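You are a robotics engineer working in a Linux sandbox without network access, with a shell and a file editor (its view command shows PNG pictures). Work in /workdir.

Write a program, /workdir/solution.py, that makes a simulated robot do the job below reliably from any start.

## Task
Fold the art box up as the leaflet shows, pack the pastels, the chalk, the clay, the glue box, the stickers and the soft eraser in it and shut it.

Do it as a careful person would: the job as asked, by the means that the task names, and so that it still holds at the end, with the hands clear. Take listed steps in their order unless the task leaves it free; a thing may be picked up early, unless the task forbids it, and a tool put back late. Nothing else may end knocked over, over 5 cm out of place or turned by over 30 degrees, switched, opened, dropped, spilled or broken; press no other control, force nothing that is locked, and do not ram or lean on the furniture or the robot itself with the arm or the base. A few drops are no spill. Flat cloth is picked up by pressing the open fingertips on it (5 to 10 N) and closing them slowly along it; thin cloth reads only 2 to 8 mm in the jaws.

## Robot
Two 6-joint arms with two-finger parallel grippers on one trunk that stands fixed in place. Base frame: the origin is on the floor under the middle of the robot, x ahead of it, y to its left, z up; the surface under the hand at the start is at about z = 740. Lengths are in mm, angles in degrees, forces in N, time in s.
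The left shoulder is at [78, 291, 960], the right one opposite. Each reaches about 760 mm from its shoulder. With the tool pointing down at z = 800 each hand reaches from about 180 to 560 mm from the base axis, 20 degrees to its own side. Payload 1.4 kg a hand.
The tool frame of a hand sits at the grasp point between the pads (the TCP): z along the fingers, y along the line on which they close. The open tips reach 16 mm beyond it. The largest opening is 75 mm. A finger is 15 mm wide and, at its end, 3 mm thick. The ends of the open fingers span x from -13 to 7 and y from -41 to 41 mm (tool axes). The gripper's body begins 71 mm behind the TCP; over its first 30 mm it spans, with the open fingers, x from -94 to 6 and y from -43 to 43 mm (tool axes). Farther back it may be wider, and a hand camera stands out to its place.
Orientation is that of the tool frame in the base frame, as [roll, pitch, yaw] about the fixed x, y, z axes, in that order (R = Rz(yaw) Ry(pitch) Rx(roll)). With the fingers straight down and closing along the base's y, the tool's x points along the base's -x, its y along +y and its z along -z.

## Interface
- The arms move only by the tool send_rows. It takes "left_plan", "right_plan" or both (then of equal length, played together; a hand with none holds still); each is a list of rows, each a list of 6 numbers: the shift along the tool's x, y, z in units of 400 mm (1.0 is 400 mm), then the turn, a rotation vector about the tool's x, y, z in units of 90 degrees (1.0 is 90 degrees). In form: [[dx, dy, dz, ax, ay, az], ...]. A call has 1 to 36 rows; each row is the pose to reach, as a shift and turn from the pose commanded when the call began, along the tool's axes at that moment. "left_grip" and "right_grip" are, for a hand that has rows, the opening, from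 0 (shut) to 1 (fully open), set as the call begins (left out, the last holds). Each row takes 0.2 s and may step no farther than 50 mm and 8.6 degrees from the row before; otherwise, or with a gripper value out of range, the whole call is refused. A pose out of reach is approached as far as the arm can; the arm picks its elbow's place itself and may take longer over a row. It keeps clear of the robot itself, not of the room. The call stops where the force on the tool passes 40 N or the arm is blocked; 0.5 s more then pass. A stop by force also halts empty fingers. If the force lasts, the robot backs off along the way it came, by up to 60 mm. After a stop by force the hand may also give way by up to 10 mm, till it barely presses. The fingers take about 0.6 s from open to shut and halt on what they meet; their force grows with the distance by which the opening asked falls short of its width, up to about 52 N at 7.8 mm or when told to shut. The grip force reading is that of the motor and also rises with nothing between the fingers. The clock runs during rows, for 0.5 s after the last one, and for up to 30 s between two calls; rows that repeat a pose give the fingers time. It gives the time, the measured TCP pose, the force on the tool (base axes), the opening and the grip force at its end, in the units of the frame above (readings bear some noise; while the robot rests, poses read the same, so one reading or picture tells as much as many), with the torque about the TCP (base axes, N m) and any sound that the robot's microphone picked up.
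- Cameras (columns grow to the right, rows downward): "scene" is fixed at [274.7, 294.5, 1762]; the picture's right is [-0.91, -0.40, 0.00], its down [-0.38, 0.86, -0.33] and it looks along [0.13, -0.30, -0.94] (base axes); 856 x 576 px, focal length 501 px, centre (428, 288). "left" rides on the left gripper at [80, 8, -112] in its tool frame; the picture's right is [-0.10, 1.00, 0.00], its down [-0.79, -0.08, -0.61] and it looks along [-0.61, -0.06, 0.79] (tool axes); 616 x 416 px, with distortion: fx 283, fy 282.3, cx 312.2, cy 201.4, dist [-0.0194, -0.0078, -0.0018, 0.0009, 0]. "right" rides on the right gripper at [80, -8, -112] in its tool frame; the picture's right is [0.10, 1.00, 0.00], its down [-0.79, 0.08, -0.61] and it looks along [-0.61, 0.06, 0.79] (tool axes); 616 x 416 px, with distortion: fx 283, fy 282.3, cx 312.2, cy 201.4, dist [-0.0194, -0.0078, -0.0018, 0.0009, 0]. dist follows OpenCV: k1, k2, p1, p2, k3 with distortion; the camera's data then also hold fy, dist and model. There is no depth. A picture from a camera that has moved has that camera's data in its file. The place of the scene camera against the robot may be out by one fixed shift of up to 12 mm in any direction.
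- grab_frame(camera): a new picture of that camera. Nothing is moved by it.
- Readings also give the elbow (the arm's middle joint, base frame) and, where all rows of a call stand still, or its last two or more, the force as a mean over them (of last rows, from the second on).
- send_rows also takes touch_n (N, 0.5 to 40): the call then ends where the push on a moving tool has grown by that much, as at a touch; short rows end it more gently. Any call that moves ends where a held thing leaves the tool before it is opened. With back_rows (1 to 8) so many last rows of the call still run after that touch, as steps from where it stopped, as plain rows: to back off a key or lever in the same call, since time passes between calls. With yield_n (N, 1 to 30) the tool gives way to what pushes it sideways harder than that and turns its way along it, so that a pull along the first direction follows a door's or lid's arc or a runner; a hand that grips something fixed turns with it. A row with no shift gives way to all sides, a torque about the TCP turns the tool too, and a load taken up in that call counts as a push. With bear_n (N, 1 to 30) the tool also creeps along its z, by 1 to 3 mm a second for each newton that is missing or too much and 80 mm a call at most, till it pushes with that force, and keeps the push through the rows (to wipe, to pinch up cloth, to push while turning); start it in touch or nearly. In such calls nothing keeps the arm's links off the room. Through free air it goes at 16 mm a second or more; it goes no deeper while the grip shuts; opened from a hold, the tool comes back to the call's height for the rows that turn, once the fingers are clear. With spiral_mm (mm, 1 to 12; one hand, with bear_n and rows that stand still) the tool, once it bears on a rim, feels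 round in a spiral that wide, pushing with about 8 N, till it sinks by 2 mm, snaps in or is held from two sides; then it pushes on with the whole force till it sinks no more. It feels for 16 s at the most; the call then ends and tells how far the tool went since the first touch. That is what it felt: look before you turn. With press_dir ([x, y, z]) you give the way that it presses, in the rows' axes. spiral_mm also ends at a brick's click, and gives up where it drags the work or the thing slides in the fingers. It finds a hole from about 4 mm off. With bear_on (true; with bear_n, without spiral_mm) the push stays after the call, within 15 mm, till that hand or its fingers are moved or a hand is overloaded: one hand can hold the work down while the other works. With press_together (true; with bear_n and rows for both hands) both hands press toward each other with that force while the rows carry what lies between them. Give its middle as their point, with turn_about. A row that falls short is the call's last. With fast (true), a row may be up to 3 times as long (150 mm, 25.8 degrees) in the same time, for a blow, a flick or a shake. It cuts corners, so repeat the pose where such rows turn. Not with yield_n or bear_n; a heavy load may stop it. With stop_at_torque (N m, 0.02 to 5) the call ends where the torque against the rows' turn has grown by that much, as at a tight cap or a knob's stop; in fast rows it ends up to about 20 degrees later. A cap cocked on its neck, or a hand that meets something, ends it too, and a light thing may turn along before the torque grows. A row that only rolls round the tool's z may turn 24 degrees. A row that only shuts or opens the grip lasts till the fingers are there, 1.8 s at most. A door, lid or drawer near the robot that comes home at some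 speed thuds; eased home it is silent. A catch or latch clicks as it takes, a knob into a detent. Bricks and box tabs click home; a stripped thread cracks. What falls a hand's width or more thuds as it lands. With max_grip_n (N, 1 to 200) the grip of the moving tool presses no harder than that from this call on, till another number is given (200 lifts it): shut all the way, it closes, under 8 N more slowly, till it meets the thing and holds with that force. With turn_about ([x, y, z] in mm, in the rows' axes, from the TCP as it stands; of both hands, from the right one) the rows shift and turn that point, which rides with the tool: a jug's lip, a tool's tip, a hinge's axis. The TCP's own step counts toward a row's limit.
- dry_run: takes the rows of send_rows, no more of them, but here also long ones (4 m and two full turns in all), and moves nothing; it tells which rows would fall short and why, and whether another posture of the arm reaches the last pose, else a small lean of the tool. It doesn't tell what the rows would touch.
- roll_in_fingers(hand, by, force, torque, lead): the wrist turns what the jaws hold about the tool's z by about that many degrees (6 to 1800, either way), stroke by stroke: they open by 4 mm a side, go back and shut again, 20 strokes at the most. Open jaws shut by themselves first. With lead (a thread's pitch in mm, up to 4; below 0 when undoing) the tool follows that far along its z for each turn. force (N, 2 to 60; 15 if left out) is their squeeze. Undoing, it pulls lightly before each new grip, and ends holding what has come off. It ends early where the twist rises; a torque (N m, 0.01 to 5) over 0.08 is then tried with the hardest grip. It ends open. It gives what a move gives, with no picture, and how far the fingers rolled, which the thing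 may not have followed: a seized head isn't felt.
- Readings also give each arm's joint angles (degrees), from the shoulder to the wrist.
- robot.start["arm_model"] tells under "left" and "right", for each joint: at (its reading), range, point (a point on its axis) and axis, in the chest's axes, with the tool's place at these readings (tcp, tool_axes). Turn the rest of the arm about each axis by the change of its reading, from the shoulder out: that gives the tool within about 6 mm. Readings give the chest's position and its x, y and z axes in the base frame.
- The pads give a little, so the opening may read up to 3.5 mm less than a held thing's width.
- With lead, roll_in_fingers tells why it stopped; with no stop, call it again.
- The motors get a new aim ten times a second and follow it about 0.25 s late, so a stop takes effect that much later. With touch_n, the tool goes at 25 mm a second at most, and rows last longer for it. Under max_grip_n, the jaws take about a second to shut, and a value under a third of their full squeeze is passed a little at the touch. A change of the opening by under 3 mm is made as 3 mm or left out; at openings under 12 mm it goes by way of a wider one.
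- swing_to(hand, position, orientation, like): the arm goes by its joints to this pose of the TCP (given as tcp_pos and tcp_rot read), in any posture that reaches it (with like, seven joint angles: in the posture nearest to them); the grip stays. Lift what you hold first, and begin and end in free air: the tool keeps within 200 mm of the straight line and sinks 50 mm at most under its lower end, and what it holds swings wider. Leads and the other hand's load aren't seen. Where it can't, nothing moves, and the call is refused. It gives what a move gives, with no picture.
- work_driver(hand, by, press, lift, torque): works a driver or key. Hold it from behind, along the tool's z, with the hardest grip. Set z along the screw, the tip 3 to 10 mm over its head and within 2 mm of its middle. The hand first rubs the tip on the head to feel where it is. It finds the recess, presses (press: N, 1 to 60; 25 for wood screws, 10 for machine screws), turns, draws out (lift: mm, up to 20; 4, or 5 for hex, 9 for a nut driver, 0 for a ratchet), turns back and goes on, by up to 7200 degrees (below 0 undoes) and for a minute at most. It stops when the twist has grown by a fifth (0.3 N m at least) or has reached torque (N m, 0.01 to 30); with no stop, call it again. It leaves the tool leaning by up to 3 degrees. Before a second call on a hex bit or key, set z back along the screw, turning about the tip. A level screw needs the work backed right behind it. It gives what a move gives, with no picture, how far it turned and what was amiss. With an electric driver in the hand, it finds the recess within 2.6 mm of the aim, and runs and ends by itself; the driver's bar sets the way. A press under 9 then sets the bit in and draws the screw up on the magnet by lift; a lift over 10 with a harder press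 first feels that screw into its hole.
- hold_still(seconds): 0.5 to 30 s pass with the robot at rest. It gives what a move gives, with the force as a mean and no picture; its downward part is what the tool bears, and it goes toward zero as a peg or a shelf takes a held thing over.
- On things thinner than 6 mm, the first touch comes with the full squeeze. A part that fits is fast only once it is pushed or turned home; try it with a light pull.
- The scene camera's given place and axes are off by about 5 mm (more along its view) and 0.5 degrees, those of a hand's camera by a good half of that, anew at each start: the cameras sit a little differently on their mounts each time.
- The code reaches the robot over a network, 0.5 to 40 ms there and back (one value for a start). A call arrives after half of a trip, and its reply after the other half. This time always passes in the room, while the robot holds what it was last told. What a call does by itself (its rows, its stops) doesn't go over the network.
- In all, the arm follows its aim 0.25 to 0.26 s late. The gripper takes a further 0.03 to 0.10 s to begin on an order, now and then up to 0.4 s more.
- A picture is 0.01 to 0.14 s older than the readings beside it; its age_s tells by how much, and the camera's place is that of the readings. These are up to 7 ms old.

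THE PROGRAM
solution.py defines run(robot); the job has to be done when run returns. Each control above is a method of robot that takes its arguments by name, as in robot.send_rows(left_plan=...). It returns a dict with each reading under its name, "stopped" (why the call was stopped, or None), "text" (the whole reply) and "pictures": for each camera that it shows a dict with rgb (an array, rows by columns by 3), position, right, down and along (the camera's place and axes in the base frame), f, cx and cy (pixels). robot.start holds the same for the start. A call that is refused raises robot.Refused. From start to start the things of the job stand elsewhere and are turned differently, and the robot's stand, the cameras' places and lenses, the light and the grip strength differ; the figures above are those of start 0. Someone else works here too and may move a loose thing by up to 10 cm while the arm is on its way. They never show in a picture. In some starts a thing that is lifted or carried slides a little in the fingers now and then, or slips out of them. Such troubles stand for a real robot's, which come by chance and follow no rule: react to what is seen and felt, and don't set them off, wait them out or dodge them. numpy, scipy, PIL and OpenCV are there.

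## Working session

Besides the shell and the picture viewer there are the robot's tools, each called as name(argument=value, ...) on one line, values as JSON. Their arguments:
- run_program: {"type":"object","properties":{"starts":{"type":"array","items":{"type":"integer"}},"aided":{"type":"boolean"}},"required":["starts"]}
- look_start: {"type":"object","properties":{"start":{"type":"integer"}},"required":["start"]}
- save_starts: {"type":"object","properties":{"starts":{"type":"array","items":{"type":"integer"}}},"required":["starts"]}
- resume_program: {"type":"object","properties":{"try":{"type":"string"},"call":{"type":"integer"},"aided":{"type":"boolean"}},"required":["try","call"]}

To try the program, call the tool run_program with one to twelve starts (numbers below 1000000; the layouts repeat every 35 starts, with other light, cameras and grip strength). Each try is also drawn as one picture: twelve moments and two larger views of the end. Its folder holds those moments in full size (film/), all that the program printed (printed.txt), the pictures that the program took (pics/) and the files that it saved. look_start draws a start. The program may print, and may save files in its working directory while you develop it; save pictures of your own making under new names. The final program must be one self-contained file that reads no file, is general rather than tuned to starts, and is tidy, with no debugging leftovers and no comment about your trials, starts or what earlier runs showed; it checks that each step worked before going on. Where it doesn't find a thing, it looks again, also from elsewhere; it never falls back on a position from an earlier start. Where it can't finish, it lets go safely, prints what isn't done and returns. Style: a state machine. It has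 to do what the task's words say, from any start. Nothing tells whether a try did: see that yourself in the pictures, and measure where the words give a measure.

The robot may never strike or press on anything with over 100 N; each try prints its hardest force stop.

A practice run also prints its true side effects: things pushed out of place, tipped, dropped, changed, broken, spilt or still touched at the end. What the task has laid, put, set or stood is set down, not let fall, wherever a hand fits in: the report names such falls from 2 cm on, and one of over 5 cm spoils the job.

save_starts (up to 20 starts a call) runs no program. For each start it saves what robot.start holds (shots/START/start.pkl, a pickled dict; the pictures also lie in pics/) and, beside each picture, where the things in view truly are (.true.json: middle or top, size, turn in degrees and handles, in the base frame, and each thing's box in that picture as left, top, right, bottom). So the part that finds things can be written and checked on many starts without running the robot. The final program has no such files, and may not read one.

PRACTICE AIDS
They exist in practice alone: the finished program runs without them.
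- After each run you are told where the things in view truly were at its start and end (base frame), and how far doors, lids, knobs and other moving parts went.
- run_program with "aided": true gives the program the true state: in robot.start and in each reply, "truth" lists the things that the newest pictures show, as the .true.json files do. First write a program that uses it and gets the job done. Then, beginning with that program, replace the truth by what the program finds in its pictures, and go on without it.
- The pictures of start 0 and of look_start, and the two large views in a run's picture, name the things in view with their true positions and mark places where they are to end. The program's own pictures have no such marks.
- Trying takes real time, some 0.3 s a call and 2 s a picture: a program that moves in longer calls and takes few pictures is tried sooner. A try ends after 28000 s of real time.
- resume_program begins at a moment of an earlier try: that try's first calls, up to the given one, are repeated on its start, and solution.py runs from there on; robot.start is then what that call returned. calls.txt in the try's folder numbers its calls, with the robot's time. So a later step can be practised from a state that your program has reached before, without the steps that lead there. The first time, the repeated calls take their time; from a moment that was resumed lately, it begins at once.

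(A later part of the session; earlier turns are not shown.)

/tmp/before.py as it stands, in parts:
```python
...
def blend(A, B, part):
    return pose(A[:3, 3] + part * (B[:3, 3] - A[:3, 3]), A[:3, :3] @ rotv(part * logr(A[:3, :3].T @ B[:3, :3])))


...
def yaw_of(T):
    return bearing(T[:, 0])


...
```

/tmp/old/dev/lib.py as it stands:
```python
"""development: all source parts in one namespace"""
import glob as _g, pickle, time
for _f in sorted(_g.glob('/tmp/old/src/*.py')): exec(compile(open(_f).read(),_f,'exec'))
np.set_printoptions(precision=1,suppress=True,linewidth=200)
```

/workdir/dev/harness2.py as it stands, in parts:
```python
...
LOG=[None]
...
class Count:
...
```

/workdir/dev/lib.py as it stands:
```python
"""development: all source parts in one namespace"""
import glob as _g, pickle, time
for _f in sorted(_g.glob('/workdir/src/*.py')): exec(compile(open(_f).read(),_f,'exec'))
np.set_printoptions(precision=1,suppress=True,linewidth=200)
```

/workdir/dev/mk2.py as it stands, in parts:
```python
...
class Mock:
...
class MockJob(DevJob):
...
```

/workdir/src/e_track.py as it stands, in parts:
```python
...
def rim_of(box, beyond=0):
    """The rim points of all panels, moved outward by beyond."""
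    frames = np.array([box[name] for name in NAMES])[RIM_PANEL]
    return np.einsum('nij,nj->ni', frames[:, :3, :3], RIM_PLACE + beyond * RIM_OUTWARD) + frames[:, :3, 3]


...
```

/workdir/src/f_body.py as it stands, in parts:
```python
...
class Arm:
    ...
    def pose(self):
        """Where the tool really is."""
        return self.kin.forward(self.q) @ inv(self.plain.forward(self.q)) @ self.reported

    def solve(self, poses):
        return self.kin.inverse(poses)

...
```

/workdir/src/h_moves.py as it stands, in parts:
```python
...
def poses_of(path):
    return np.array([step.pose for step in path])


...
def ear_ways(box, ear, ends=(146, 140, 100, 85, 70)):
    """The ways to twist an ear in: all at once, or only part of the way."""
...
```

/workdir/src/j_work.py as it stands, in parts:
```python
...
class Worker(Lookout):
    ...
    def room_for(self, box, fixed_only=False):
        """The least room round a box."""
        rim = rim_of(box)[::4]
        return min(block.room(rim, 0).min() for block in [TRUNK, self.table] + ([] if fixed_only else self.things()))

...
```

```bash
cd /workdir && cat solution.py && for s in 3083 3084 3086; do echo "=== $s"; cut -c1-230 runs/112_start$s/log.txt | grep -v '^CARRY' | tail -n +1 | head -120; done
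```

```text
import sys; sys.path.insert(0,'/workdir/dev')
from harness2 import *
def run(robot): launch(robot,None)
=== 3083
blank [386. -67.] 32.9 err [-0. -2.] -0.1 offsets [ 0.   0.1  0.3  3.1  0.8 -0.  -0.7 -0.1  0.7 -0.  -0.1] [-0.5 -0.   0.4 -2.2 -1.8  1.6  0.4  1.1 -1.1 -0.2 -0. ]
things [('past', (-1, -3, 1, 17)), ('glue', (0, -2, 1, 20)), ('stic', (1, -2, -1, 20)), ('chal', (0, -2, -1, 21)), ('clay', (0, -2, -1, 18)), ('soft', (0, -2, 0, 16))]
table [206.   0.] 0.0 [(array([ 0., -1.,  0.]), np.float64(480.0))]
== plan_work at call 48, 80 s, cpu 26.4
work [400. -66.] -15 [(400, -66, -5)] {'chalk'} ['chalk'] 0
  found chalk [549.2 134.7 750.5] err [-0.  -0.7  0.5] 0 (85, 36, 21) tilt 0 views 2
  pick chalk left [1.4 0.5]
  at chalk: l tip [247.1  80.2   4.7] err [ 0.5 -0.5  3.1] [-0.2  0.1 -0.1] F [-1.6  1.4  0.4] w 61.9
  lifted: l tip [243.9  84.4  34.2] err [-2.7  3.7 -7.4] [0.9 0.7 0.1] F [-2.4  4.3 -0.9] w 35.9
  put: l tip [280.8 396.1   2.5] err [-4.3 -0.   0.9] [-0.1  0.6 -0. ] F [ 0.2 -0.7  2.5] w 35.9
  found chalk [406.4 415.5 750.5] err [ 0.6 -0.2  0.5] -1 (85, 36, 21) tilt 0 views 2
  put chalk [5.8 0.7]
== drag_blank at call 63, 124 s, cpu 5.1
SNAP 0 look 0.96 [386. -67.] 33 err [-0.1 -0.2 -0.1] tilt 0 
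drag 9 2 [399. -66.] -3
  poked: l tip [  0.2 176.8   0.6] err [-0.3  0.4 -0.8] [-0.   0.   0.3] F [-0.7  1.3  8. ] w 0.0
  poked: r tip [  -1.5 -114.9    1.7] err [-0.7  0.4  0.3] [-0.1  0.1 -0.2] F [ 0.4  0.5 10. ] w 0.0
  OFF left [37.7  7.4] call 78 [27.5 53.4 78.8 47.4 87.6  0. ] [26.7 55.4 78.7 39.1 91.1 -0.4]
  drawn: l tip [126.4 126.9   1.1] err [-10.9   8.   -0.1] [ 1.6  2.4 -0.3] F [-3.   2.2  7.3] w 0.0
  drawn: r tip [-55.8 -94.4   2.4] err [10.8 -4.   1. ] [-0.4 -2.  -0.4] F [ 3.9 -2.4  8.4] w 0.0
SNAP 1 look 0.94 [402. -66.] 5 err [ 0.1  0.3 -0. ] tilt 0 
== drag_blank at call 79, 154 s, cpu 1.3
SNAP 2 look 0.96 [401. -66.] 5 err [-0.8  0.  -0.1] tilt 0 
drag 9 2 [400. -66.] -5
  poked: l tip [ -2.7 280.4   0.9] err [-0.4  0.3 -0.5] [-0.2 -0.1  0.1] F [0.6 1.4 9.9] w 0.0
  poked: r tip [  -1.9 -115.6    1.8] err [-0.8 -0.6  0.4] [-0.1  0.1 -0.1] F [ 1.   0.6 10.5] w 0.0
  OFF left [43.1  8.7] call 96 [13.2 45.6 94.1 39.9 89.  -0.2] [12.8 47.8 93.1 30.1 89.9 -0.3]
  drawn: l tip [ 43.  277.5   1.2] err [-12.8   3.1   0.2] [ 0.7  2.3 -0.2] F [-4.9  0.9  9.4] w 0.0
  drawn: r tip [ -20.4 -112.6    2.2] err [ 6.6 -0.8  0.6] [ 0.2 -1.1 -0.5] F [ 4.9 -0.6 10.9] w 0.0
SNAP 3 look 0.96 [402. -67.] -3 err [ 0.4 -0.3  0.4] tilt 0 
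== drag_blank at call 97, 178 s, cpu 1.6
SNAP 4 look 0.95 [402. -67.] -3 err [-0.4 -0.6  0.4] tilt 0 
== hook_side at call 102, 183 s, cpu 0.4
plan 7
  side: l tip [-106.    18.3   95.5] err [ 5.2 -2.5  5.3] [-0.4 -1.  -0.5] F [ 3.2 -0.4 -1. ] w 1.9
  OFF left [17.   3.4] call 115 [ 55.8  10.1 114.4  13.6  91.2 -47.8] [ 55.1  10.2 113.8  11.1  92.2 -48.1]
== carry_blank at call 118, 221 s, cpu 0.2
  landed: l tip [-100.2   34.9   31. ] err [ 6.2 -4.2  9. ] [-0.7 -1.6  0.4] F [-0.1  0.5  3.7] w 1.9
SNAP 5 near far 0.86 [398. -66.] -15 err [ 0.9 -0.   0.1] tilt 0 far=18 near=56
  evidence [[112.0, 145.0], [66.0, 68.0]]
== raise_sides at call 127, 238 s, cpu 0.6
SNAP 6 far far_front_ear 0.79 [395. -66.] -15 err [-0.4 -1.1  0.3] tilt 0 far=90 ffe=-37
  evidence [[138.0, 176.0], [48.0, 55.0]]
== raise_sides at call 139, 276 s, cpu 0.8
SNAP 7 near near_front_ear 0.80 [393. -65.] -15 err [-1.9 -0.4  0.2] tilt 0 near=89 nfe=-39
  evidence [[112.0, 125.0], [32.0, 36.0]]
== raise_sides at call 147, 294 s, cpu 0.8
== front_ears at call 147, 294 s, cpu 0.0
plan 12
  grip: r tip [ 128.6 -113.9   38.1] err [1.3 3.4 4.3] [ 0.5 -0.6  0. ] F [0.  2.2 1.7] w 1.9
  bent: r tip [ 80.1 -47.5  37.2] err [3.1 0.  4.1] [ 0.1 -0.8  0.4] F [-0.7 -1.1  2.3] w 1.9
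SNAP 8 far_front_ear 0.80 [393. -65.] -16 err [-1.7 -0.4 -0.1] tilt 0 ffe=87
  evidence [[59.0, 68.0]]
== front_ears at call 160, 320 s, cpu 0.7
plan -24
  grip: r tip [-128.7 -115.7   33.2] err [0.8 0.8 0.5] [ 0.3 -0.1 -0.4] F [-0.8  1.2  0. ] w 2.1
  bent: r tip [-55.6 -85.2  36.1] err [3.9 1.7 1.6] [ 0.2 -1.3 -0.4] F [0.5 1.2 0.4] w 2.1
SNAP 9 near_front_ear 0.76 [393. -66.] -15 err [-1.2 -0.8  0.2] tilt 0 nfe=42
  evidence [[29.0, 45.0]]
== front_ears at call 172, 338 s, cpu 0.8
plan -11
  grip: r tip [ -69.7 -114.5   36. ] err [3.7 0.5 1.8] [ 0.1 -0.6 -0.1] F [ 1.  -0.5  1.1] w 1.9
  bent: r tip [-56.2 -73.7  36.6] err [3.8 2.  2.1] [ 0.4 -0.8 -1.2] F [ 0.  -0.5  0.2] w 1.9
SNAP 10 near_front_ear 0.80 [392. -65.] -15 err [-1.7 -0.3 -0. ] tilt 0 nfe=50
  evidence [[37.0, 53.0]]
== front_ears at call 184, 358 s, cpu 1.0
plan -11
  grip: r tip [ -66.7 -108.5   37. ] err [3.1 2.3 2.3] [ 0.3 -0.4  0.1] F [ 1.4 -0.5  1.6] w 1.9
  bent: r tip [-58.  -74.3  37.8] err [2.5 1.5 2.8] [ 0.3 -0.4 -1. ] F [0.5 1.2 1.2] w 1.9
SNAP 11 near_front_ear 0.80 [392. -65.] -15 err [-1.6 -0.6  0.1] tilt 0 nfe=53
  evidence [[37.0, 52.0]]
== front_ears at call 196, 374 s, cpu 1.0
plan -11
  grip: r tip [ -64.5 -107.7   37.3] err [3.9 1.2 2.5] [ 0.7 -0.6 -0.2] F [-0.2  0.2  2.1] w 1.9
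  bent: r tip [-57.1 -74.   38.3] err [3.4 1.8 3.2] [ 0.3 -0.7 -0.9] F [ 0.6 -0.8  3.4] w 1.9
SNAP 12 near_front_ear 0.79 [391. -65.] -15 err [-2.1 -0.3  0.1] tilt 0 nfe=88/54
  evidence [[51.0, 86.0]]
== front_ears at call 208, 389 s, cpu 0.9
== raise_front at call 208, 389 s, cpu 0.0
SNAP 13 front 0.77 [392. -64.] -15 err [-1.6 -0.1 -0. ] tilt 0 nfe=89/53 front=21?
  evidence [[22.0, 28.0]]
== raise_front at call 218, 410 s, cpu 0.6
SNAP 14 front 0.77 [392. -64.] -15 err [-1.1  0.2 -0.1] tilt 0 front=19? top=0/40
  evidence [[20.0, 26.0]]
== raise_front at call 228, 431 s, cpu 0.8
SNAP 15 front 0.76 [392. -64.] -15 err [-1.6  0.2  0. ] tilt 0 ffe=88/85 front=20? top=0/41
  evidence [[20.0, 27.0]]
== raise_front at call 238, 453 s, cpu 0.6
SNAP 16 front 0.76 [392. -64.] -15 err [-1.3 -0.2  0.1] tilt 0 ffe=88/85 front=19?
  evidence [[20.0, 27.0]]
== raise_front at call 248, 474 s, cpu 0.7
   >> ['stopped in row 28 (left hand): the force on the tool passed its limit at 40 N (the readings are from after the stop); the commanded pose is now the measured one']
PRINT raise_front: an arm was stopped in row 28 (left hand): the force on the tool passed its limit at 40 N (the readings are from after the stop); the commanded pose is now the measured one
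== recover at call 256, 488 s, cpu 0.1
  OFF left [111.6  18.3] call 259 [ 31.   31.  106.8  -1.3  50.9 -64. ] [ 32.3  38.8 108.2   8.2  57.6 -67.1]
  OFF left [97.2 18.5] call 260 [ 22.   13.6 113.8  -8.7  38.9 -62.1] [ 25.5  22.  110.3   8.   47.5 -69.7]
  OFF left [20.2 18.8] call 263 [ -9.1   3.5 107.5  58.2  71.9  -7.6] [ -0.9   7.3 100.9  69.2  89.2  -0.8]
SNAP 17 front far_front_ear near_front_ear 0.88 [393. -65.] -15 err [-0.8 -0.2  0.1] tilt 0 ffe=88 nfe=56/52 front=23/0 top=0/38
SNAP 18 front far_front_ear near_front_ear 0.88 [393. -65.] -15 err [-0.4 -0.2  0.2] tilt 0 ffe=86 nfe=55/52 front=14/0 top=0/38
  evidence [[25.0, 27.0], [41.0, 47.0], [22.0, 31.0]]
== front_ears at call 268, 508 s, cpu 1.5
plan -11
  grip: r tip [ -65.2 -107.4   35.5] err [2.5 0.6 0.8] [ 0.3 -0.6 -0.4] F [0.5 0.8 0.8] w 2.1
  bent: r tip [-57.9 -74.8  36.4] err [2.4 0.9 1.5] [ 0.4 -0.7 -1. ] F [ 2.3  1.9 -1. ] w 1.9
SNAP 19 near_front_ear 0.76 [391. -65.] -15 err [-1.8  0.1  0.2] tilt 0 nfe=88/55
  evidence [[51.0, 84.0]]
== front_ears at call 283, 538 s, cpu 0.9
== raise_front at call 283, 538 s, cpu 0.0
SNAP 20 front 0.79 [392. -65.] -15 err [-1.5  0.3  0.1] tilt 0 front=19?
  evidence [[31.0, 35.0]]
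== raise_front at call 293, 559 s, cpu 0.8
PRINT Not done: the box is not folded up, nothing is packed and it is not shut.
== None at call 301, 572 s, cpu 0.1
=== 3084
blank [ 418.9 -365.3] -37.7 err [-1.1  0.7] 0.3 offsets [-0.1  0.1 -0.2 -1.6  0.5 -1.2  0.3 -0.2 -1.1  0.1  0.2] [-0.   0.2  0.4  0.7  0.  -2.3 -0.2  0.4 -0.5  0.2 -0.1]
things [('past', (0, 0, 1, 17)), ('glue', (-2, -1, 0, 20)), ('stic', (-1, 2, 0, 20)), ('chal', (1, 1, 0, 21)), ('clay', (-1, 2, 0, 18)), ('soft', (-1, -1, -3, 16))]
table [ 218.3 -214.5] -44.5 [(array([ 0.7, -0.7,  0. ]), np.float64(991.9982655407673)), (array([-0.7, -0.7,  0. ]), np.float64(380.75602233188005))]
== plan_work at call 73, 124 s, cpu 30.9
work [ 385. -162.] 0 [(398, -299, -9), (376, -154, 0)] {'clay', 'chalk'} ['clay'] 0
  found clay [502.6  10.4 749. ] err [-0.7  1.2  0. ] 0 (75, 30, 18) tilt 0 views 2
  pick clay right [0.9 0.3]
  at clay: r tip [-164.   349.1    8.5] err [-0.4  0.7  5.4] [ 0.4 -0.1 -0.1] F [ 0.4 -0.8 -0.1] w 56.0
  lifted: r tip [-163.3  344.4   34.1] err [ 0.2 -4.  -8.9] [-0.8  0.1 -0. ] F [ 0.1  1.7 -2.9] w 29.6
  put: r tip [  91.1 -326.4    1.8] err [ 0.8  1.8 -1.2] [ 0.5 -0.1  0.1] F [-0.8  1.2  1.3] w 29.6
  found clay [ 288.9 -680.5  749. ] err [-0.3 -1.3  0. ] 1 (75, 30, 18) tilt 0 views 2
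  put clay [1.2 2.3]
== drag_blank at call 89, 172 s, cpu 12.7
SNAP 0 look 0.95 [ 419. -365.] -38 err [-0.1 -0.2 -0.1] tilt 0 
drag 9 2 [ 398. -302.] -10
  poked: l tip [-70.8 115.4  -2.6] err [-8.2  3.4 -6.6] [ 1.   2.2 -0.2] F [-2.4  0.8  9.6] w 0.0
  poked: r tip [  -1.8 -115.5    1.3] err [-1.   0.1 -0.1] [0. 0. 0.] F [ 1.1  0.4 10.4] w 0.0
  drawn: l tip [-183.6  111.7   -2.7] err [ 0.1  8.6 -6.6] [1.1 0.7 1.3] F [3.4 1.5 7.5] w 0.0
  drawn: r tip [ -7.4 -49.9   1.4] err [-2.3 -1.3  0.1] [-0.2  0.5 -0.2] F [ 0.4 -2.8  9.3] w 0.0
SNAP 1 look 0.94 [ 401. -298.] -13 err [ 0.3 -0.1 -0.1] tilt 0 
== drag_blank at call 104, 206 s, cpu 1.8
SNAP 2 look 0.95 [ 401. -297.] -13 err [-0.3  0.8 -0. ] tilt 0 
drag 8 2 [ 379. -172.] -2
  OFF left [97.1 13.6] call 120 [44.2 72.1 54.7 16.5 85.6 86.8] [44.2 77.  56.9 22.8 87.9 85.7]
  poked: l tip [ 60.2 116.6  -3.7] err [-9.7  5.7 -7.7] [ 1.9  2.4 -0.4] F [-0.9  2.  11.5] w 0.0
  poked: r tip [  -1.6 -115.2    0.9] err [-0.3  0.2 -0.6] [ 0.1 -0.2  0.1] F [-0.1  0.7 10.6] w 0.0
  CLOSE right -6 [-33.9  35.6   1. ]
  drawn: l tip [-22.2 270.9  -3.8] err [-4.  -0.5 -6.8] [ 0.5  1.3 -0.6] F [ 3.3 -3.7  8. ] w 0.0
  drawn: r tip [-31.4  36.4   1.1] err [2.5 0.7 0.1] [-0.  -0.4 -0. ] F [ 0.  -3.8  9. ] w 0.0
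SNAP 3 look 0.96 [ 379. -160.] -1 err [ 0.2  0.3 -0.1] tilt 0 
== drag_blank at call 122, 240 s, cpu 1.9
SNAP 4 look 0.96 [ 379. -160.] 0 err [-0.1  0.1 -0. ] tilt 0 
drag 9 2 [ 376. -154.] 0
  poked: l tip [ 60.5 119.1   0.2] err [-7.3  5.  -2.4] [1.1 1.7 0.1] F [ 0.4 -1.9 11.5] w 0.0
  poked: r tip [  -0.7 -115.2    1. ] err [-1.2 -0.3 -0.4] [-0.  -0.1 -0.1] F [ 1.1 -0.  11.8] w 0.0
  drawn: l tip [ 58.8 123.6  -0.4] err [-4.4  0.9 -1.4] [ 0.9  0.7 -0.2] F [ 2.6 -4.5 10.6] w 0.0
  drawn: r tip [  -2.  -110.5    0.9] err [-0.3 -3.7 -0. ] [-0.6 -0.2 -0.4] F [ 1.1 -5.  11.2] w 0.0
SNAP 5 look 0.95 [ 379. -157.] 0 err [ 0.5  0.6 -0.3] tilt 0 
== drag_blank at call 140, 268 s, cpu 2.1
SNAP 6 look 0.96 [ 378. -158.] 0 err [-0.1  0.1 -0.1] tilt 0 
drag 9 2 [ 376. -154.] 0
  poked: l tip [ 59.  118.5  -0.4] err [-6.  6. -3.] [ 1.3  1.3 -0. ] F [-0.5  0.5 12.3] w 0.0
  poked: r tip [  -1.7 -115.2    0.8] err [-0.9 -0.1 -0.6] [-0.1 -0.   0. ] F [ 0.1 -0.7 11.7] w 0.0
  drawn: l tip [ 58.7 123.2  -1.1] err [-3.6  5.2 -2. ] [1.3 1.  0. ] F [ 1.6 -4.4 14.7] w 0.0
  drawn: r tip [  -2.1 -112.3    1.1] err [ 0.  -2.2  0.2] [ 0.3  0.  -0.6] F [ 1.3 -5.3 12.7] w 0.0
SNAP 7 look 0.95 [ 378. -156.] 0 err [ 0.4  0.5 -0.3] tilt 0 
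== drag_blank at call 158, 296 s, cpu 2.0
SNAP 8 look 0.96 [ 378. -157.] 0 err [-0.2  0.3 -0.2] tilt 0 
drag 9 2 [ 376. -154.] 0
  poked: l tip [ 58.8 118.1  -0.5] err [-6.7  4.8 -3.1] [ 1.2  1.5 -0. ] F [-2.   2.3 13.9] w 0.0
  poked: r tip [  -2.6 -115.2    1. ] err [-0.5 -0.1 -0.4] [-0.1 -0.2  0.1] F [ 0.7 -0.3 12.6] w 0.0
  drawn: l tip [ 57.9 123.3  -1.9] err [-5.6  5.7 -2.8] [ 1.4  1.2 -0. ] F [ 1.9 -4.8 14.9] w 0.0
  drawn: r tip [  -3.5 -112.5    0.9] err [-0.3 -1.5 -0. ] [ 0.1  0.1 -0.3] F [ 0.5 -5.3 13.2] w 0.0
SNAP 9 look 0.94 [ 377. -155.] 0 err [ 0.5  0.5 -0.3] tilt 0 
== drag_blank at call 177, 325 s, cpu 2.2
SNAP 10 look 0.96 [ 377. -156.] 0 err [-0.1  0.3 -0.1] tilt 0 
drag 9 2 [ 376. -154.] 0
  poked: l tip [ 58.4 118.4  -0.3] err [-7.5  4.9 -3. ] [1.1 1.4 0.1] F [ 0.3  0.8 13.5] w 0.0
  poked: r tip [  -2.3 -115.1    0.6] err [-0.7  0.8 -0.8] [-0.  -0.2 -0.1] F [-0.9  0.9 14.2] w 0.0
  drawn: l tip [ 58.4 123.2  -1.7] err [-7.1  7.3 -2.6] [1.9 1.3 0.1] F [ 0.6 -3.9 16. ] w 0.0
  drawn: r tip [  -2.9 -112.2    0.7] err [-0.6  1.2 -0.2] [ 0.4 -0.1 -0.4] F [ 1.6 -4.3 13.5] w 0.0
SNAP 11 look 0.94 [ 377. -155.] 0 err [ 0.5  0.7 -0.1] tilt 0 
== drag_blank at call 196, 354 s, cpu 2.1
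SNAP 12 look 0.96 [ 377. -155.] 0 err [-0.2  0.4 -0.1] tilt 0 
drag 9 2 [ 376. -154.] 0
  poked: l tip [ 58.9 118.3  -0.6] err [-6.9  5.7 -3.3] [ 1.4  1.6 -0.1] F [-1.1  1.2 13.5] w 0.0
  poked: r tip [  -0.3 -115.1    0.6] err [-0.2 -0.1 -0.8] [ 0.1 -0.  -0.1] F [ 1.   0.5 13.4] w 0.0
  drawn: l tip [ 59.6 122.5  -1.7] err [-6.5  8.4 -2.6] [1.8 1.5 0. ] F [-0.4 -2.9 18.7] w 0.0
  drawn: r tip [  -0.9 -112.8    0.7] err [-0.2  0.5 -0.1] [ 0.5  0.  -0.4] F [ 2.3 -5.7 14.4] w 0.0
SNAP 13 look 0.95 [ 377. -154.] 0 err [ 0.6  0.9 -0.1] tilt 0 
== drag_blank at call 213, 381 s, cpu 2.0
SNAP 14 look 0.96 [ 377. -155.] 0 err [-0.3  0.2  0.1] tilt 0 
drag 9 2 [ 376. -154.] 0
  poked: l tip [ 58.4 118.4  -0.5] err [-7.9  5.1 -3.1] [ 1.2  1.6 -0. ] F [-0.6  0.6 12.8] w 0.0
  poked: r tip [  -1.8 -115.5    0.9] err [-0.7 -0.3 -0.5] [ 0.1 -0.1 -0.2] F [ 0.3 -0.1 13.3] w 0.0
  drawn: l tip [ 59.1 121.6  -1.6] err [-7.5  6.9 -2.5] [1.7 1.6 0.1] F [-1.5 -2.1 17.5] w 0.0
  drawn: r tip [  -2.6 -112.8    0.8] err [-1.   0.8 -0.1] [ 0.5  0.1 -0.4] F [ 2.  -4.8 13.8] w 0.0
SNAP 15 look 0.94 [ 377. -155.] 0 err [ 0.4  0.4 -0.1] tilt 0 
== drag_blank at call 231, 409 s, cpu 2.3
SNAP 16 look 0.96 [ 376. -155.] 0 err [-0.3  0.2  0.1] tilt 0 
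drag 9 2 [ 376. -154.] 0
  poked: l tip [ 58.5 118.5  -0.6] err [-7.   6.4 -3.3] [ 1.4  1.5 -0. ] F [-0.8  0.6 12.6] w 0.0
  poked: r tip [  -0.3 -115.     0.7] err [ 0.8 -0.6 -0.7] [-0.1 -0.3  0.1] F [-1.6  0.1 12.6] w 0.0
  drawn: l tip [ 59.5 122.6  -1.6] err [-6.2  9.  -2.4] [1.9 1.4 0.2] F [ 0.2 -2.2 18. ] w 0.0
  drawn: r tip [  -0.8 -112.8    0.4] err [ 0.7 -0.1 -0.4] [ 0.3 -0.2 -0.1] F [ 1.3 -5.3 14.9] w 0.0
SNAP 17 look 0.95 [ 377. -154.] 0 err [ 0.4  0.5 -0.1] tilt 0 
== drag_blank at call 248, 436 s, cpu 2.1
SNAP 18 look 0.96 [ 377. -155.] 0 err [-0.2  0.  -0.1] tilt 0 
drag 9 2 [ 376. -154.] 0
  poked: l tip [ 59.  119.6  -0.6] err [-7.2  7.  -3.3] [1.4 1.6 0. ] F [ 0.   0.2 13.1] w 0.0
  poked: r tip [  -0.3 -115.2    0.7] err [-0.6 -1.2 -0.7] [-0.1 -0.2 -0.1] F [-0.2 -0.3 13.9] w 0.0
  drawn: l tip [ 59.8 122.6  -1.2] err [-6.7  9.  -2.1] [1.9 1.6 0. ] F [-2.3 -1.2 17.5] w 0.0
  drawn: r tip [  -0.9 -113.2    0.6] err [-0.7 -0.5 -0.3] [ 0.3  0.1 -0.3] F [ 1.9 -5.  13.9] w 0.0
SNAP 19 look 0.95 [ 377. -154.] 0 err [ 0.5  0.4 -0.1] tilt 0 
== drag_blank at call 265, 462 s, cpu 2.1
SNAP 20 look 0.96 [ 376. -154.] 0 err [ 0.2  0.2 -0.2] tilt 0 
drag 9 2 [ 376. -154.] 0
  poked: l tip [ 59.7 118.5  -0.5] err [-7.7  5.6 -3.2] [ 1.3  1.4 -0.1] F [-0.3  1.5 12.8] w 0.0
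  poked: r tip [  -1.5 -114.8    0.6] err [-1.  -1.  -0.8] [ 0.1 -0.1  0.1] F [-0.3 -0.4 12.8] w 0.0
  drawn: l tip [ 61.  121.1  -1.1] err [-6.8  7.3 -2. ] [ 1.9  1.6 -0.1] F [-1.8 -0.6 18.8] w 0.0
  drawn: r tip [  -2.1 -112.7    0.6] err [-1.1 -0.1 -0.3] [ 0.4  0.  -0.1] F [ 1.7 -5.3 14.3] w 0.0
SNAP 21 look 0.95 [ 377. -154.] 0 err [ 0.5  0.5 -0.1] tilt 0 
== drag_blank at call 283, 490 s, cpu 2.1
SNAP 22 look 0.97 [ 376. -155.] 0 err [ 0.3  0.1 -0.2] tilt 0 
drag 9 2 [ 376. -154.] 0
  poked: l tip [ 59.6 118.1  -0.4] err [-6.9  5.4 -3. ] [1.2 1.5 0. ] F [ 0.5 -1.  14. ] w 0.0
  poked: r tip [  -1.8 -114.9    0.8] err [-1.5  1.3 -0.6] [-0.  -0.1 -0. ] F [ 1.2  0.5 13.5] w 0.0
  drawn: l tip [ 60.4 120.2  -1.4] err [-6.6  6.6 -2.3] [1.7 1.5 0. ] F [-0.8 -1.9 18.1] w 0.0
  drawn: r tip [  -2.6 -111.7    0.6] err [-1.9  3.5 -0.4] [ 0.9  0.2 -0.1] F [ 2.5 -3.5 15.1] w 0.0
SNAP 23 look 0.95 [ 377. -154.] 0 err [ 0.6  0.5 -0.1] tilt 0 
== drag_blank at call 300, 517 s, cpu 2.1
SNAP 24 look 0.96 [ 376. -154.] 0 err [ 0.2  0.2 -0.2] tilt 0 
drag 9 2 [ 376. -154.] 0
  poked: l tip [ 59.9 118.   -0.5] err [-5.5  6.6 -3.1] [ 1.3  1.4 -0.1] F [-1.6  2.5 12.7] w 0.0
  poked: r tip [  -2.6 -114.8    0.9] err [-0.9  1.  -0.5] [ 0.1 -0.1 -0. ] F [ 0.8 -0.6 13.2] w 0.0
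  drawn: l tip [ 61.6 121.4  -1.2] err [-4.2  9.  -2.1] [1.7 1.2 0.2] F [-0.9 -1.8 18.1] w 0.0
  drawn: r tip [  -3.1 -112.4    0.5] err [-1.2  2.3 -0.4] [ 0.5  0.  -0.1] F [ 2.3 -3.1 15. ] w 0.0
SNAP 25 look 0.95 [ 377. -154.] 0 err [ 0.5  0.6 -0.1] tilt 0 
== drag_blank at call 318, 544 s, cpu 2.2
SNAP 26 look 0.96 [ 376. -154.] 0 err [ 0.2  0.2 -0.2] tilt 0 
=== 3086
blank [364.3 -77. ] -24.8 err [ 0.3 -0. ] 0.2 offsets [ 0.1  0.5  0.4 -2.6  2.  -1.3 -0.8 -0.9 -1.1  0.  -0.3] [ 0.   0.1  0.3  0.4 -0.3  2.4  0.8  1.9 -0.8 -0.  -0.1]
things [('past', (-1, 2, 0, 17)), ('glue', (1, -1, -2, 20)), ('stic', (1, -1, 1, 20)), ('chal', (0, 0, -1, 21)), ('clay', (0, 2, 2, 18)), ('soft', (1, 0, 1, 16))]
table [206.   0.] 0.0 [(array([ 0., -1.,  0.]), np.float64(476.0))]
== plan_work at call 48, 79 s, cpu 27.1
work [400. -66.] -20 [(400, -66, -10)] set() ['pastels', 'chalk', 'soft eraser'] 30
  found pastels [409.8 345.9 748.5] err [1.8 1.  0.5] 0 (92, 54, 17) tilt 0 views 2
  pick pastels left [1.7 0.7]
  at pastels: l tip [-137.2  402.4    2.4] err [0.6 0.2 0.8] [ 0.1 -0.1 -0.3] F [ 0.5 -0.6 -0.2] w 74.9
  lifted: l tip [-137.9  401.7   37. ] err [-1.9 -1.3 -4.6] [-0.2  0.4  0. ] F [ 1.8 -0.1 -2.3] w 53.3
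  put: l tip [-160.6  448.6    2.7] err [-1.4 -3.7  1.1] [-0.6  0.4 -0. ] F [-0.7  0.4  3.3] w 53.3
  found pastels [407.2 396.7 748.5] err [ 1.4 -0.2  0.5] 0 (92, 54, 17) tilt 0 views 2
  put pastels [4.3 0.3]
  found chalk [275.8 277.9 750.5] err [ 1.6 -0.5  0.5] 0 (85, 36, 21) tilt 0 views 2
  pick chalk left [1.1 0.3]
  at chalk: l tip [-230.   284.5    3.9] err [ 0.9 -0.4  0.8] [-0.2  0.2 -0.2] F [-0.1 -0.  -0.3] w 62.9
  lifted: l tip [-230.2  285.1   40. ] err [-1.  -0.1 -3.1] [-0.1  0.3  0.1] F [-0.4 -0.7 -1.9] w 35.8
  put: l tip [-281.1  527.4    4.5] err [ 0.7 -0.7  1.4] [ 0.  -0.4  0.1] F [-0.2 -2.7  4.6] w 35.8
  found chalk [332.3 519.7 750.5] err [-0.   3.   0.5] 0 (85, 36, 21) tilt 0 views 2
  put chalk [2.4 0.2]
  found soft eraser [ 492.8 -292.5  748. ] err [0.5 2.3 0. ] 1 (60, 26, 16) tilt 0 views 2
  pick soft eraser right [2.3 0. ]
  at soft eraser: r tip [ 206.9 -142.3    3.2] err [ 1.9 -0.9  1.6] [ 0.2 -0.1  0.1] F [ 0.4 -0.4  1. ] w 52.1
  lifted: r tip [ 205.5 -142.4   36.4] err [-1.5 -0.7 -5.2] [-0.2  0.3 -0.1] F [-1.  -0.  -0.6] w 25.2
  put: r tip [ 276.4 -159.9    1.8] err [-2.6  1.4  0.2] [0.2 0.4 0.1] F [ 0.3 -0.3  2.9] w 25.2
  found soft eraser [ 547.5 -336.1  748. ] err [0.1 2.5 0. ] 1 (60, 26, 16) tilt 0 views 2
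  put soft eraser [4.7 1.2]
== drag_blank at call 98, 172 s, cpu 8.3
SNAP 0 look 0.96 [364. -77.] -25 err [-0.2 -0.2 -0. ] tilt 0 
drag 9 2 [400. -66.] -10
  poked: l tip [ -2.2 280.5   1. ] err [-1.   1.1 -0.4] [0.1 0.2 0.2] F [-2.7 -0.4  8.4] w 0.0
  poked: r tip [   0.  -116.     1.3] err [ 1.5 -0.5 -0.1] [ 0.3 -0.1 -0.2] F [ 0.3 -1.4 10. ] w 0.0
  drawn: l tip [-45.6 299.6   1.8] err [9.7 3.1 0.3] [ 0.9 -1.8 -0. ] F [4.  0.5 7.6] w 0.0
  drawn: r tip [ 59.8 -83.2   1.5] err [-10.   -5.2   0.3] [-0.8  1.9  0.2] F [-3.2 -2.4  7.3] w 0.0
SNAP 1 look 0.96 [393. -66.] -14 err [-0.2  0.3  0.3] tilt 0 
== drag_blank at call 114, 205 s, cpu 1.6
SNAP 2 look 0.95 [393. -66.] -14 err [-0.7 -0.1  0.3] tilt 0 
== hook_side at call 119, 209 s, cpu 0.4
plan 7
  side: l tip [-106.1   17.6   95.6] err [ 6.  -1.5  6. ] [ 0.1 -1.5 -0.4] F [ 2.   0.2 -0.3] w 2.2
  OFF left [18.8  3.4] call 132 [ 49.8   9.7 115.9  17.9  79.8 -59.4] [ 48.9  10.  114.9  15.4  80.  -59.8]
== carry_blank at call 135, 246 s, cpu 0.2
  landed: l tip [-93.5  24.9  32. ] err [ 7.5 -4.2  9.8] [-0.9 -1.7  0.1] F [-0.9  1.3  3.9] w 2.2
SNAP 3 near far 0.89 [399. -67.] -20 err [ 0.8  0.8 -0. ] tilt 0 far=17 near=57
  evidence [[117.0, 145.0], [67.0, 70.0]]
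== raise_sides at call 144, 263 s, cpu 0.6
SNAP 4 far far_front_ear 0.84 [396. -67.] -20 err [-0.3  0.6 -0. ] tilt 0 far=90 ffe=-38
  evidence [[134.0, 175.0], [28.0, 35.0]]
== raise_sides at call 156, 301 s, cpu 0.7
SNAP 5 near near_front_ear 0.79 [395. -67.] -20 err [-1.1  0.4 -0.1] tilt 0 near=89 nfe=-38
  evidence [[70.0, 91.0], [26.0, 34.0]]
== raise_sides at call 164, 320 s, cpu 0.6
== front_ears at call 164, 320 s, cpu 0.0
plan 12
  grip: r tip [ 129.1 -115.    35.4] err [1.1 2.  2. ] [ 0.3 -0.   0.2] F [ 1.  -0.7  0.7] w 2.2
  bent: r tip [ 78.9 -46.9  35.6] err [1.4 0.7 2.2] [-0.  -0.3  0.3] F [0.6 0.9 1.2] w 2.2
SNAP 6 far_front_ear 0.82 [394. -67.] -21 err [-1.5  0.8 -0.2] tilt 0 ffe=86
  evidence [[47.0, 54.0]]
== front_ears at call 177, 345 s, cpu 0.7
plan -21
  grip: r tip [-121.6 -120.1   34.1] err [0.4 1.1 0.9] [ 0.3  0.2 -0.5] F [ 0.2 -0.2  0.6] w 2.2
  bent: r tip [-57.9 -85.5  34.1] err [1.2 1.5 0.2] [ 0.3 -0.2 -0.1] F [-0.1  1.5  0.1] w 2.2
SNAP 7 near_front_ear 0.82 [394. -68.] -20 err [-1.2 -0.  -0.1] tilt 0 nfe=42
  evidence [[33.0, 50.0]]
== front_ears at call 189, 364 s, cpu 0.8
plan -11
  grip: r tip [ -71.1 -114.9   34.4] err [2.1 0.3 0.7] [ 0.2 -0.4 -0.1] F [ 0.6 -0.3  1.4] w 1.9
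  bent: r tip [-57.8 -74.5  35.9] err [1.8 1.3 2. ] [ 0.2 -0.4 -1.5] F [0.6 0.6 1.1] w 1.9
SNAP 8 near_front_ear 0.82 [394. -67.] -20 err [-0.8  0.6  0.1] tilt 0 nfe=50
  evidence [[35.0, 51.0]]
== front_ears at call 201, 384 s, cpu 0.8
plan -11
  grip: r tip [ -67.1 -110.1   36.4] err [1.8 1.  2.8] [ 0.4 -0.1  0.1] F [ 0.5 -0.4  0.8] w 1.9
  bent: r tip [-58.4 -74.8  37.5] err [0.9 0.9 3.8] [ 0.3 -0.1 -1.3] F [-0.3 -0.7  1.3] w 1.9
SNAP 9 near_front_ear 0.81 [393. -67.] -20 err [-1.4  0.5 -0.1] tilt 0 nfe=52
  evidence [[33.0, 51.0]]
== front_ears at call 213, 399 s, cpu 0.8
plan -11
  grip: r tip [ -65.5 -108.4   35.3] err [1.9 1.  1.8] [ 0.5 -0.3 -0. ] F [ 0.5 -0.2  2.1] w 1.9
  bent: r tip [-58.  -74.8  35.8] err [1.2 0.9 2.3] [ 0.3 -0.1 -1.4] F [-1.4 -0.7  1.2] w 1.9
SNAP 10 near_front_ear 0.81 [393. -67.] -20 err [-1.4  0.7 -0.1] tilt 0 nfe=54
  evidence [[35.0, 52.0]]
== front_ears at call 225, 414 s, cpu 0.9
plan -11
  grip: r tip [ -65.6 -107.4   34.6] err [1.1 1.2 1.2] [ 0.4 -0.3 -0.1] F [1.1 0.5 1.2] w 2.2
  bent: r tip [-58.3 -74.6  35.5] err [0.8 1.1 2.2] [ 0.3 -0.3 -1.1] F [-0.6 -0.2 -0. ] w 2.2
SNAP 11 near_front_ear 0.82 [393. -68.] -20 err [-1.5  0.5 -0.1] tilt 0 nfe=58/55
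  evidence [[35.0, 52.0]]
== front_ears at call 237, 429 s, cpu 0.8
PRINT front_ears: the right hand cannot reach its work
== recover at call 237, 429 s, cpu 0.2
SNAP 12 far_front_ear near_front_ear 0.86 [394. -69.] -20 err [-0.4 -1.1 -0.5] tilt 0 ffe=96/86 nfe=58/55
SNAP 13 far_front_ear near_front_ear 0.84 [394. -68.] -20 err [-0.5 -0.3  0.1] tilt 0 ffe=89/86 nfe=58/55
  evidence [[39.0, 48.0], [24.0, 35.0]]
== front_ears at call 249, 445 s, cpu 1.2
PRINT front_ears: the right hand cannot reach its work
== recover at call 255, 457 s, cpu 0.2
SNAP 14 far_front_ear near_front_ear 0.86 [394. -69.] -20 err [ 0.4 -0.9 -0.5] tilt 0 ffe=96/86 nfe=58/55
SNAP 15 far_front_ear near_front_ear 0.84 [394. -68.] -20 err [-0.   0.2 -0.1] tilt 0 ffe=89/86 nfe=58/55
  evidence [[40.0, 48.0], [25.0, 35.0]]
== front_ears at call 264, 471 s, cpu 1.2
PRINT front_ears: the right hand cannot reach its work
== recover at call 270, 483 s, cpu 0.2
SNAP 16 far_front_ear near_front_ear 0.86 [393. -69.] -20 err [-0.1 -0.2 -0.5] tilt 0 ffe=96/86 nfe=58/55
SNAP 17 far_front_ear near_front_ear 0.84 [393. -69.] -20 err [-0.1  0.  -0.1] tilt 0 ffe=89/86 nfe=58/55
  evidence [[42.0, 50.0], [24.0, 35.0]]
== front_ears at call 279, 498 s, cpu 1.4
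PRINT front_ears: the right hand cannot reach its work
== recover at call 285, 510 s, cpu 0.2
SNAP 18 far_front_ear near_front_ear 0.86 [393. -69.] -20 err [-0.1 -0.3 -0.5] tilt 0 ffe=96/86 nfe=58/55
SNAP 19 far_front_ear near_front_ear 0.84 [393. -69.] -20 err [-0.2  0.1 -0. ] tilt 0 ffe=89/86 nfe=58/55
  evidence [[39.0, 47.0], [24.0, 35.0]]
== front_ears at call 294, 524 s, cpu 1.3
PRINT front_ears: the right hand cannot reach its work
== recover at call 300, 536 s, cpu 0.2
SNAP 20 far_front_ear near_front_ear 0.86 [393. -69.] -20 err [-0.  -0.4 -0.5] tilt 0 ffe=96/86 nfe=58/55
SNAP 21 far_front_ear near_front_ear 0.84 [393. -69.] -20 err [-0.2 -0.1 -0. ] tilt 0 ffe=90/86 nfe=58/55
  evidence [[39.0, 47.0], [24.0, 35.0]]
== front_ears at call 309, 551 s, cpu 1.3
PRINT front_ears: the right hand cannot reach its work
== recover at call 315, 562 s, cpu 0.2
```

```bash
cd /workdir/dev && ls ../runs/112_start3083/k2_* ../runs/112_start3086/k2_front* | sed 's/.*runs//' | tr '\n' ' ' && cat > z1.py <<'E'
from mk2 import *
import harness2,io
def load(f):
    ck=pickle.load(open(f,'rb')); j=MockJob.__new__(MockJob); j.__dict__.update(ck['d']); j.robot=Count(Mock(),0); j.mock=True; harness2.LOG[0]=io.StringIO(); return j
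if __name__=='__main__':
  for s in (3083,3086):
    fs=sorted(glob.glob(f'/workdir/runs/112_start{s}/k2_front_ears_*.pkl'),key=lambda f:float(f.split('_')[-1][:-4]))
    j=load(fs[2]); print(s,fs[2],j.box.floor[:2,3],yaw_of(j.box.floor),j.box.angles['near_front_ear'],j.pressing,'room_for',j.room_for(j.box,True), 'trunk',TRUNK.room(rim_of(j.box)[::4],0).min(),'table',j.table.room(rim_of(j.box)[::4],0).min())
    for shift in (0,7,14,21,28):
        spot=pose([shift,0,0])@j.box.floor
        out=[]
        for way in ear_ways(j.box,'near_front_ear',(146,140)):
            q,sl=j.right.solve(spot@poses_of(way.path))
            if sl.min()>0:
                room=min(j.room(j.right,qq,o,b.but(spot@b.floor),None,PANELS) for b,qq,o in zip(way.states,q,way.openings))
                out.append((round(way.worth,1),round(sl.min(),1),round(room,1)))
        print('  shift',shift,'free',[round(j.room_for(j.box.but(blend(j.box.floor,spot,p)),True)) for p in (1,.7,.35)],out)
E
python3 z1.py
```

```text
/112_start3083/k2_None_572.30.pkl /112_start3083/k2_carry_blank_221.10.pkl /112_start3083/k2_drag_blank_123.60.pkl /112_start3083/k2_drag_blank_154.10.pkl /112_start3083/k2_drag_blank_178.50.pkl /112_start3083/k2_front_ears_293.60.pkl /112_start3083/k2_front_ears_319.60.pkl /112_start3083/k2_front_ears_337.90.pkl /112_start3083/k2_front_ears_358.10.pkl /112_start3083/k2_front_ears_373.70.pkl /112_start3083/k2_front_ears_389.00.pkl /112_start3083/k2_front_ears_507.90.pkl /112_start3083/k2_front_ears_538.50.pkl /112_start3083/k2_hook_side_183.10.pkl /112_start3083/k2_plan_work_79.90.pkl /112_start3083/k2_raise_front_389.00.pkl /112_start3083/k2_raise_front_409.50.pkl /112_start3083/k2_raise_front_431.40.pkl /112_start3083/k2_raise_front_452.90.pkl /112_start3083/k2_raise_front_474.20.pkl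 /112_start3083/k2_raise_front_538.50.pkl /112_start3083/k2_raise_front_558.70.pkl /112_start3083/k2_raise_sides_238.00.pkl /112_start3083/k2_raise_sides_275.90.pkl /112_start3083/k2_raise_sides_293.60.pkl /112_start3083/k2_recover_488.50.pkl /112_start3086/k2_front_ears_319.50.pkl /112_start3086/k2_front_ears_345.30.pkl /112_start3086/k2_front_ears_363.70.pkl /112_start3086/k2_front_ears_384.50.pkl /112_start3086/k2_front_ears_399.40.pkl /112_start3086/k2_front_ears_414.20.pkl /112_start3086/k2_front_ears_429.10.pkl /112_start3086/k2_front_ears_444.60.pkl /112_start3086/k2_front_ears_471.20.pkl /112_start3086/k2_front_ears_497.60.pkl /112_start3086/k2_front_ears_524.20.pkl /112_start3086/k2_front_ears_550.60.pkl /112_start3086/k2_front_ears_577.10.pkl 3083 /workdir/runs/112_start3083/k2_front_ears_337.90.pkl [393.  -65.6] -15.431652203131984 42.44387570535117 True room_for 20.725618409658203 trunk 123.3333062582208 table 20.725618409658203
  shift 0 free [21, 21, 21] [(0.0, np.float64(28.9), np.float64(-25.7)), (-3.0, np.float64(29.0), np.float64(-20.7)), (-2.5, np.float64(28.9), np.float64(-25.7)), (-5.5, np.float64(29.0), np.float64(-20.7)), (0.0, np.float64(33.5), np.float64(-7.5)), (-3.0, np.float64(33.5), np.float64(-4.3)), (-2.5, np.float64(40.6), np.float64(-7.5)), (-5.5, np.float64(40.9), np.float64(-4.3)), (0.0, np.float64(20.8), np.float64(-1.6)), (-3.0, np.float64(20.8), np.float64(-0.9)), (-2.5, np.float64(31.2), np.float64(-1.6)), (-5.5, np.float64(31.2), np.float64(-0.9))]
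  shift 7 free [17, 17, 21] [(0.0, np.float64(28.0), np.float64(-29.6)), (-3.0, np.float64(28.1), np.float64(-23.3)), (-2.5, np.float64(28.0), np.float64(-29.6)), (-5.5, np.float64(28.1), np.float64(-23.3)), (0.0, np.float64(34.0), np.float64(-10.8)), (-3.0, np.float64(34.0), np.float64(-6.0)), (-2.5, np.float64(40.1), np.float64(-10.8)), (-5.5, np.float64(40.4), np.float64(-6.0)), (0.0, np.float64(21.7), np.float64(4.2)), (-3.0, np.float64(21.7), np.float64(4.9)), (-2.5, np.float64(32.1), np.float64(4.2)), (-5.5, np.float64(32.1), np.float64(4.9))]
  shift 14 free [9, 13, 17] [(0.0, np.float64(27.1), np.float64(-32.8)), (-3.0, np.float64(27.2), np.float64(-25.3)), (-2.5, np.float64(27.1), np.float64(-32.8)), (-5.5, np.float64(27.2), np.float64(-25.3)), (0.0, np.float64(34.6), np.float64(-13.3)), (-3.0, np.float64(34.6), np.float64(-6.7)), (-2.5, np.float64(39.5), np.float64(-13.3)), (-5.5, np.float64(39.8), np.float64(-6.7)), (0.0, np.float64(22.5), np.float64(10.2)), (-3.0, np.float64(22.5), np.float64(11.0)), (-2.5, np.float64(32.9), np.float64(10.2)), (-5.5, np.float64(32.9), np.float64(11.0))]
  shift 21 free [4, 9, 17] [(0.0, np.float64(26.2), np.float64(-35.4)), (-3.0, np.float64(26.2), np.float64(-26.6)), (-2.5, np.float64(26.2), np.float64(-35.4)), (-5.5, np.float64(26.2), np.float64(-26.6)), (0.0, np.float64(35.1), np.float64(-14.6)), (-3.0, np.float64(35.1), np.float64(-9.0)), (-2.5, np.float64(38.9), np.float64(-14.6)), (-5.5, np.float64(39.2), np.float64(-9.0)), (0.0, np.float64(23.3), np.float64(12.8)), (-3.0, np.float64(23.3), np.float64(15.5)), (-2.5, np.float64(33.7), np.float64(12.8)), (-5.5, np.float64(33.7), np.float64(15.5))]
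  shift 28 free [-4, 4, 13] [(0.0, np.float64(25.2), np.float64(-37.1)), (-3.0, np.float64(25.2), np.float64(-27.2)), (-2.5, np.float64(25.2), np.float64(-37.1)), (-5.5, np.float64(25.2), np.float64(-27.2)), (0.0, np.float64(35.6), np.float64(-14.7)), (-3.0, np.float64(35.6), np.float64(-11.5)), (-2.5, np.float64(38.3), np.float64(-14.7)), (-5.5, np.float64(38.6), np.float64(-11.5)), (0.0, np.float64(24.0), np.float64(10.5)), (-3.0, np.float64(24.0), np.float64(14.0)), (-2.5, np.float64(34.4), np.float64(10.5)), (-5.5, np.float64(34.4), np.float64(14.0))]
3086 /workdir/runs/112_start3086/k2_front_ears_363.70.pkl [394.4 -67.5] -20.344063970569387 41.80706140137833 True room_for 20.256602188050998 trunk 119.53034115733173 table 20.256602188050998
  shift 0 free [20, 20, 20] [(0.0, np.float64(31.6), np.float64(-22.4)), (-3.0, np.float64(32.0), np.float64(-14.9)), (-2.5, np.float64(31.6), np.float64(-22.4)), (-5.5, np.float64(32.0), np.float64(-14.9)), (0.0, np.float64(27.1), np.float64(-6.5)), (-3.0, np.float64(27.1), np.float64(-2.5)), (-2.5, np.float64(37.0), np.float64(-6.5)), (-5.5, np.float64(37.0), np.float64(-2.5)), (0.0, np.float64(13.9), np.float64(-0.0)), (-3.0, np.float64(13.9), np.float64(0.1)), (-2.5, np.float64(24.4), np.float64(0.1)), (-5.5, np.float64(24.4), np.float64(-0.0))]
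  shift 7 free [16, 16, 20] [(0.0, np.float64(30.7), np.float64(-24.0)), (-3.0, np.float64(31.0), np.float64(-17.8)), (-2.5, np.float64(30.7), np.float64(-24.0)), (-5.5, np.float64(31.0), np.float64(-17.8)), (0.0, np.float64(27.7), np.float64(-9.9)), (-3.0, np.float64(27.7), np.float64(-4.3)), (-2.5, np.float64(37.6), np.float64(-9.9)), (-5.5, np.float64(37.6), np.float64(-4.3)), (0.0, np.float64(14.8), np.float64(6.5)), (-3.0, np.float64(14.8), np.float64(7.1)), (-2.5, np.float64(25.3), np.float64(6.5)), (-5.5, np.float64(25.3), np.float64(7.0))]
  shift 14 free [8, 12, 16] [(0.0, np.float64(29.8), np.float64(-27.7)), (-3.0, np.float64(30.1), np.float64(-20.4)), (-2.5, np.float64(29.8), np.float64(-27.7)), (-5.5, np.float64(30.1), np.float64(-20.4)), (0.0, np.float64(28.3), np.float64(-12.5)), (-3.0, np.float64(28.3), np.float64(-5.3)), (-2.5, np.float64(38.1), np.float64(-12.5)), (-5.5, np.float64(38.1), np.float64(-5.3)), (0.0, np.float64(15.7), np.float64(12.5)), (-3.0, np.float64(15.7), np.float64(13.6)), (-2.5, np.float64(26.1), np.float64(12.5)), (-5.5, np.float64(26.1), np.float64(13.6))]
  shift 21 free [-4, 8, 16] [(0.0, np.float64(28.8), np.float64(-30.9)), (-3.0, np.float64(29.1), np.float64(-22.5)), (-2.5, np.float64(28.8), np.float64(-30.9)), (-5.5, np.float64(29.1), np.float64(-22.5)), (0.0, np.float64(28.9), np.float64(-13.9)), (-3.0, np.float64(28.9), np.float64(-8.9)), (-2.5, np.float64(38.7), np.float64(-13.9)), (-5.5, np.float64(38.7), np.float64(-8.9)), (0.0, np.float64(16.5), np.float64(12.4)), (-3.0, np.float64(16.5), np.float64(15.4)), (-2.5, np.float64(27.0), np.float64(12.4)), (-5.5, np.float64(27.0), np.float64(15.4))]
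  shift 28 free [-8, -4, 12] [(0.0, np.float64(27.9), np.float64(-33.4)), (-3.0, np.float64(28.1), np.float64(-23.8)), (-2.5, np.float64(27.9), np.float64(-33.4)), (-5.5, np.float64(28.1), np.float64(-23.8)), (0.0, np.float64(29.4), np.float64(-15.5)), (-3.0, np.float64(29.4), np.float64(-11.6)), (-2.5, np.float64(39.2), np.float64(-15.5)), (-5.5, np.float64(39.2), np.float64(-11.6)), (0.0, np.float64(17.3), np.float64(9.8)), (-3.0, np.float64(17.3), np.float64(13.7)), (-2.5, np.float64(27.7), np.float64(9.8)), (-5.5, np.float64(27.7), np.float64(13.7))]
```

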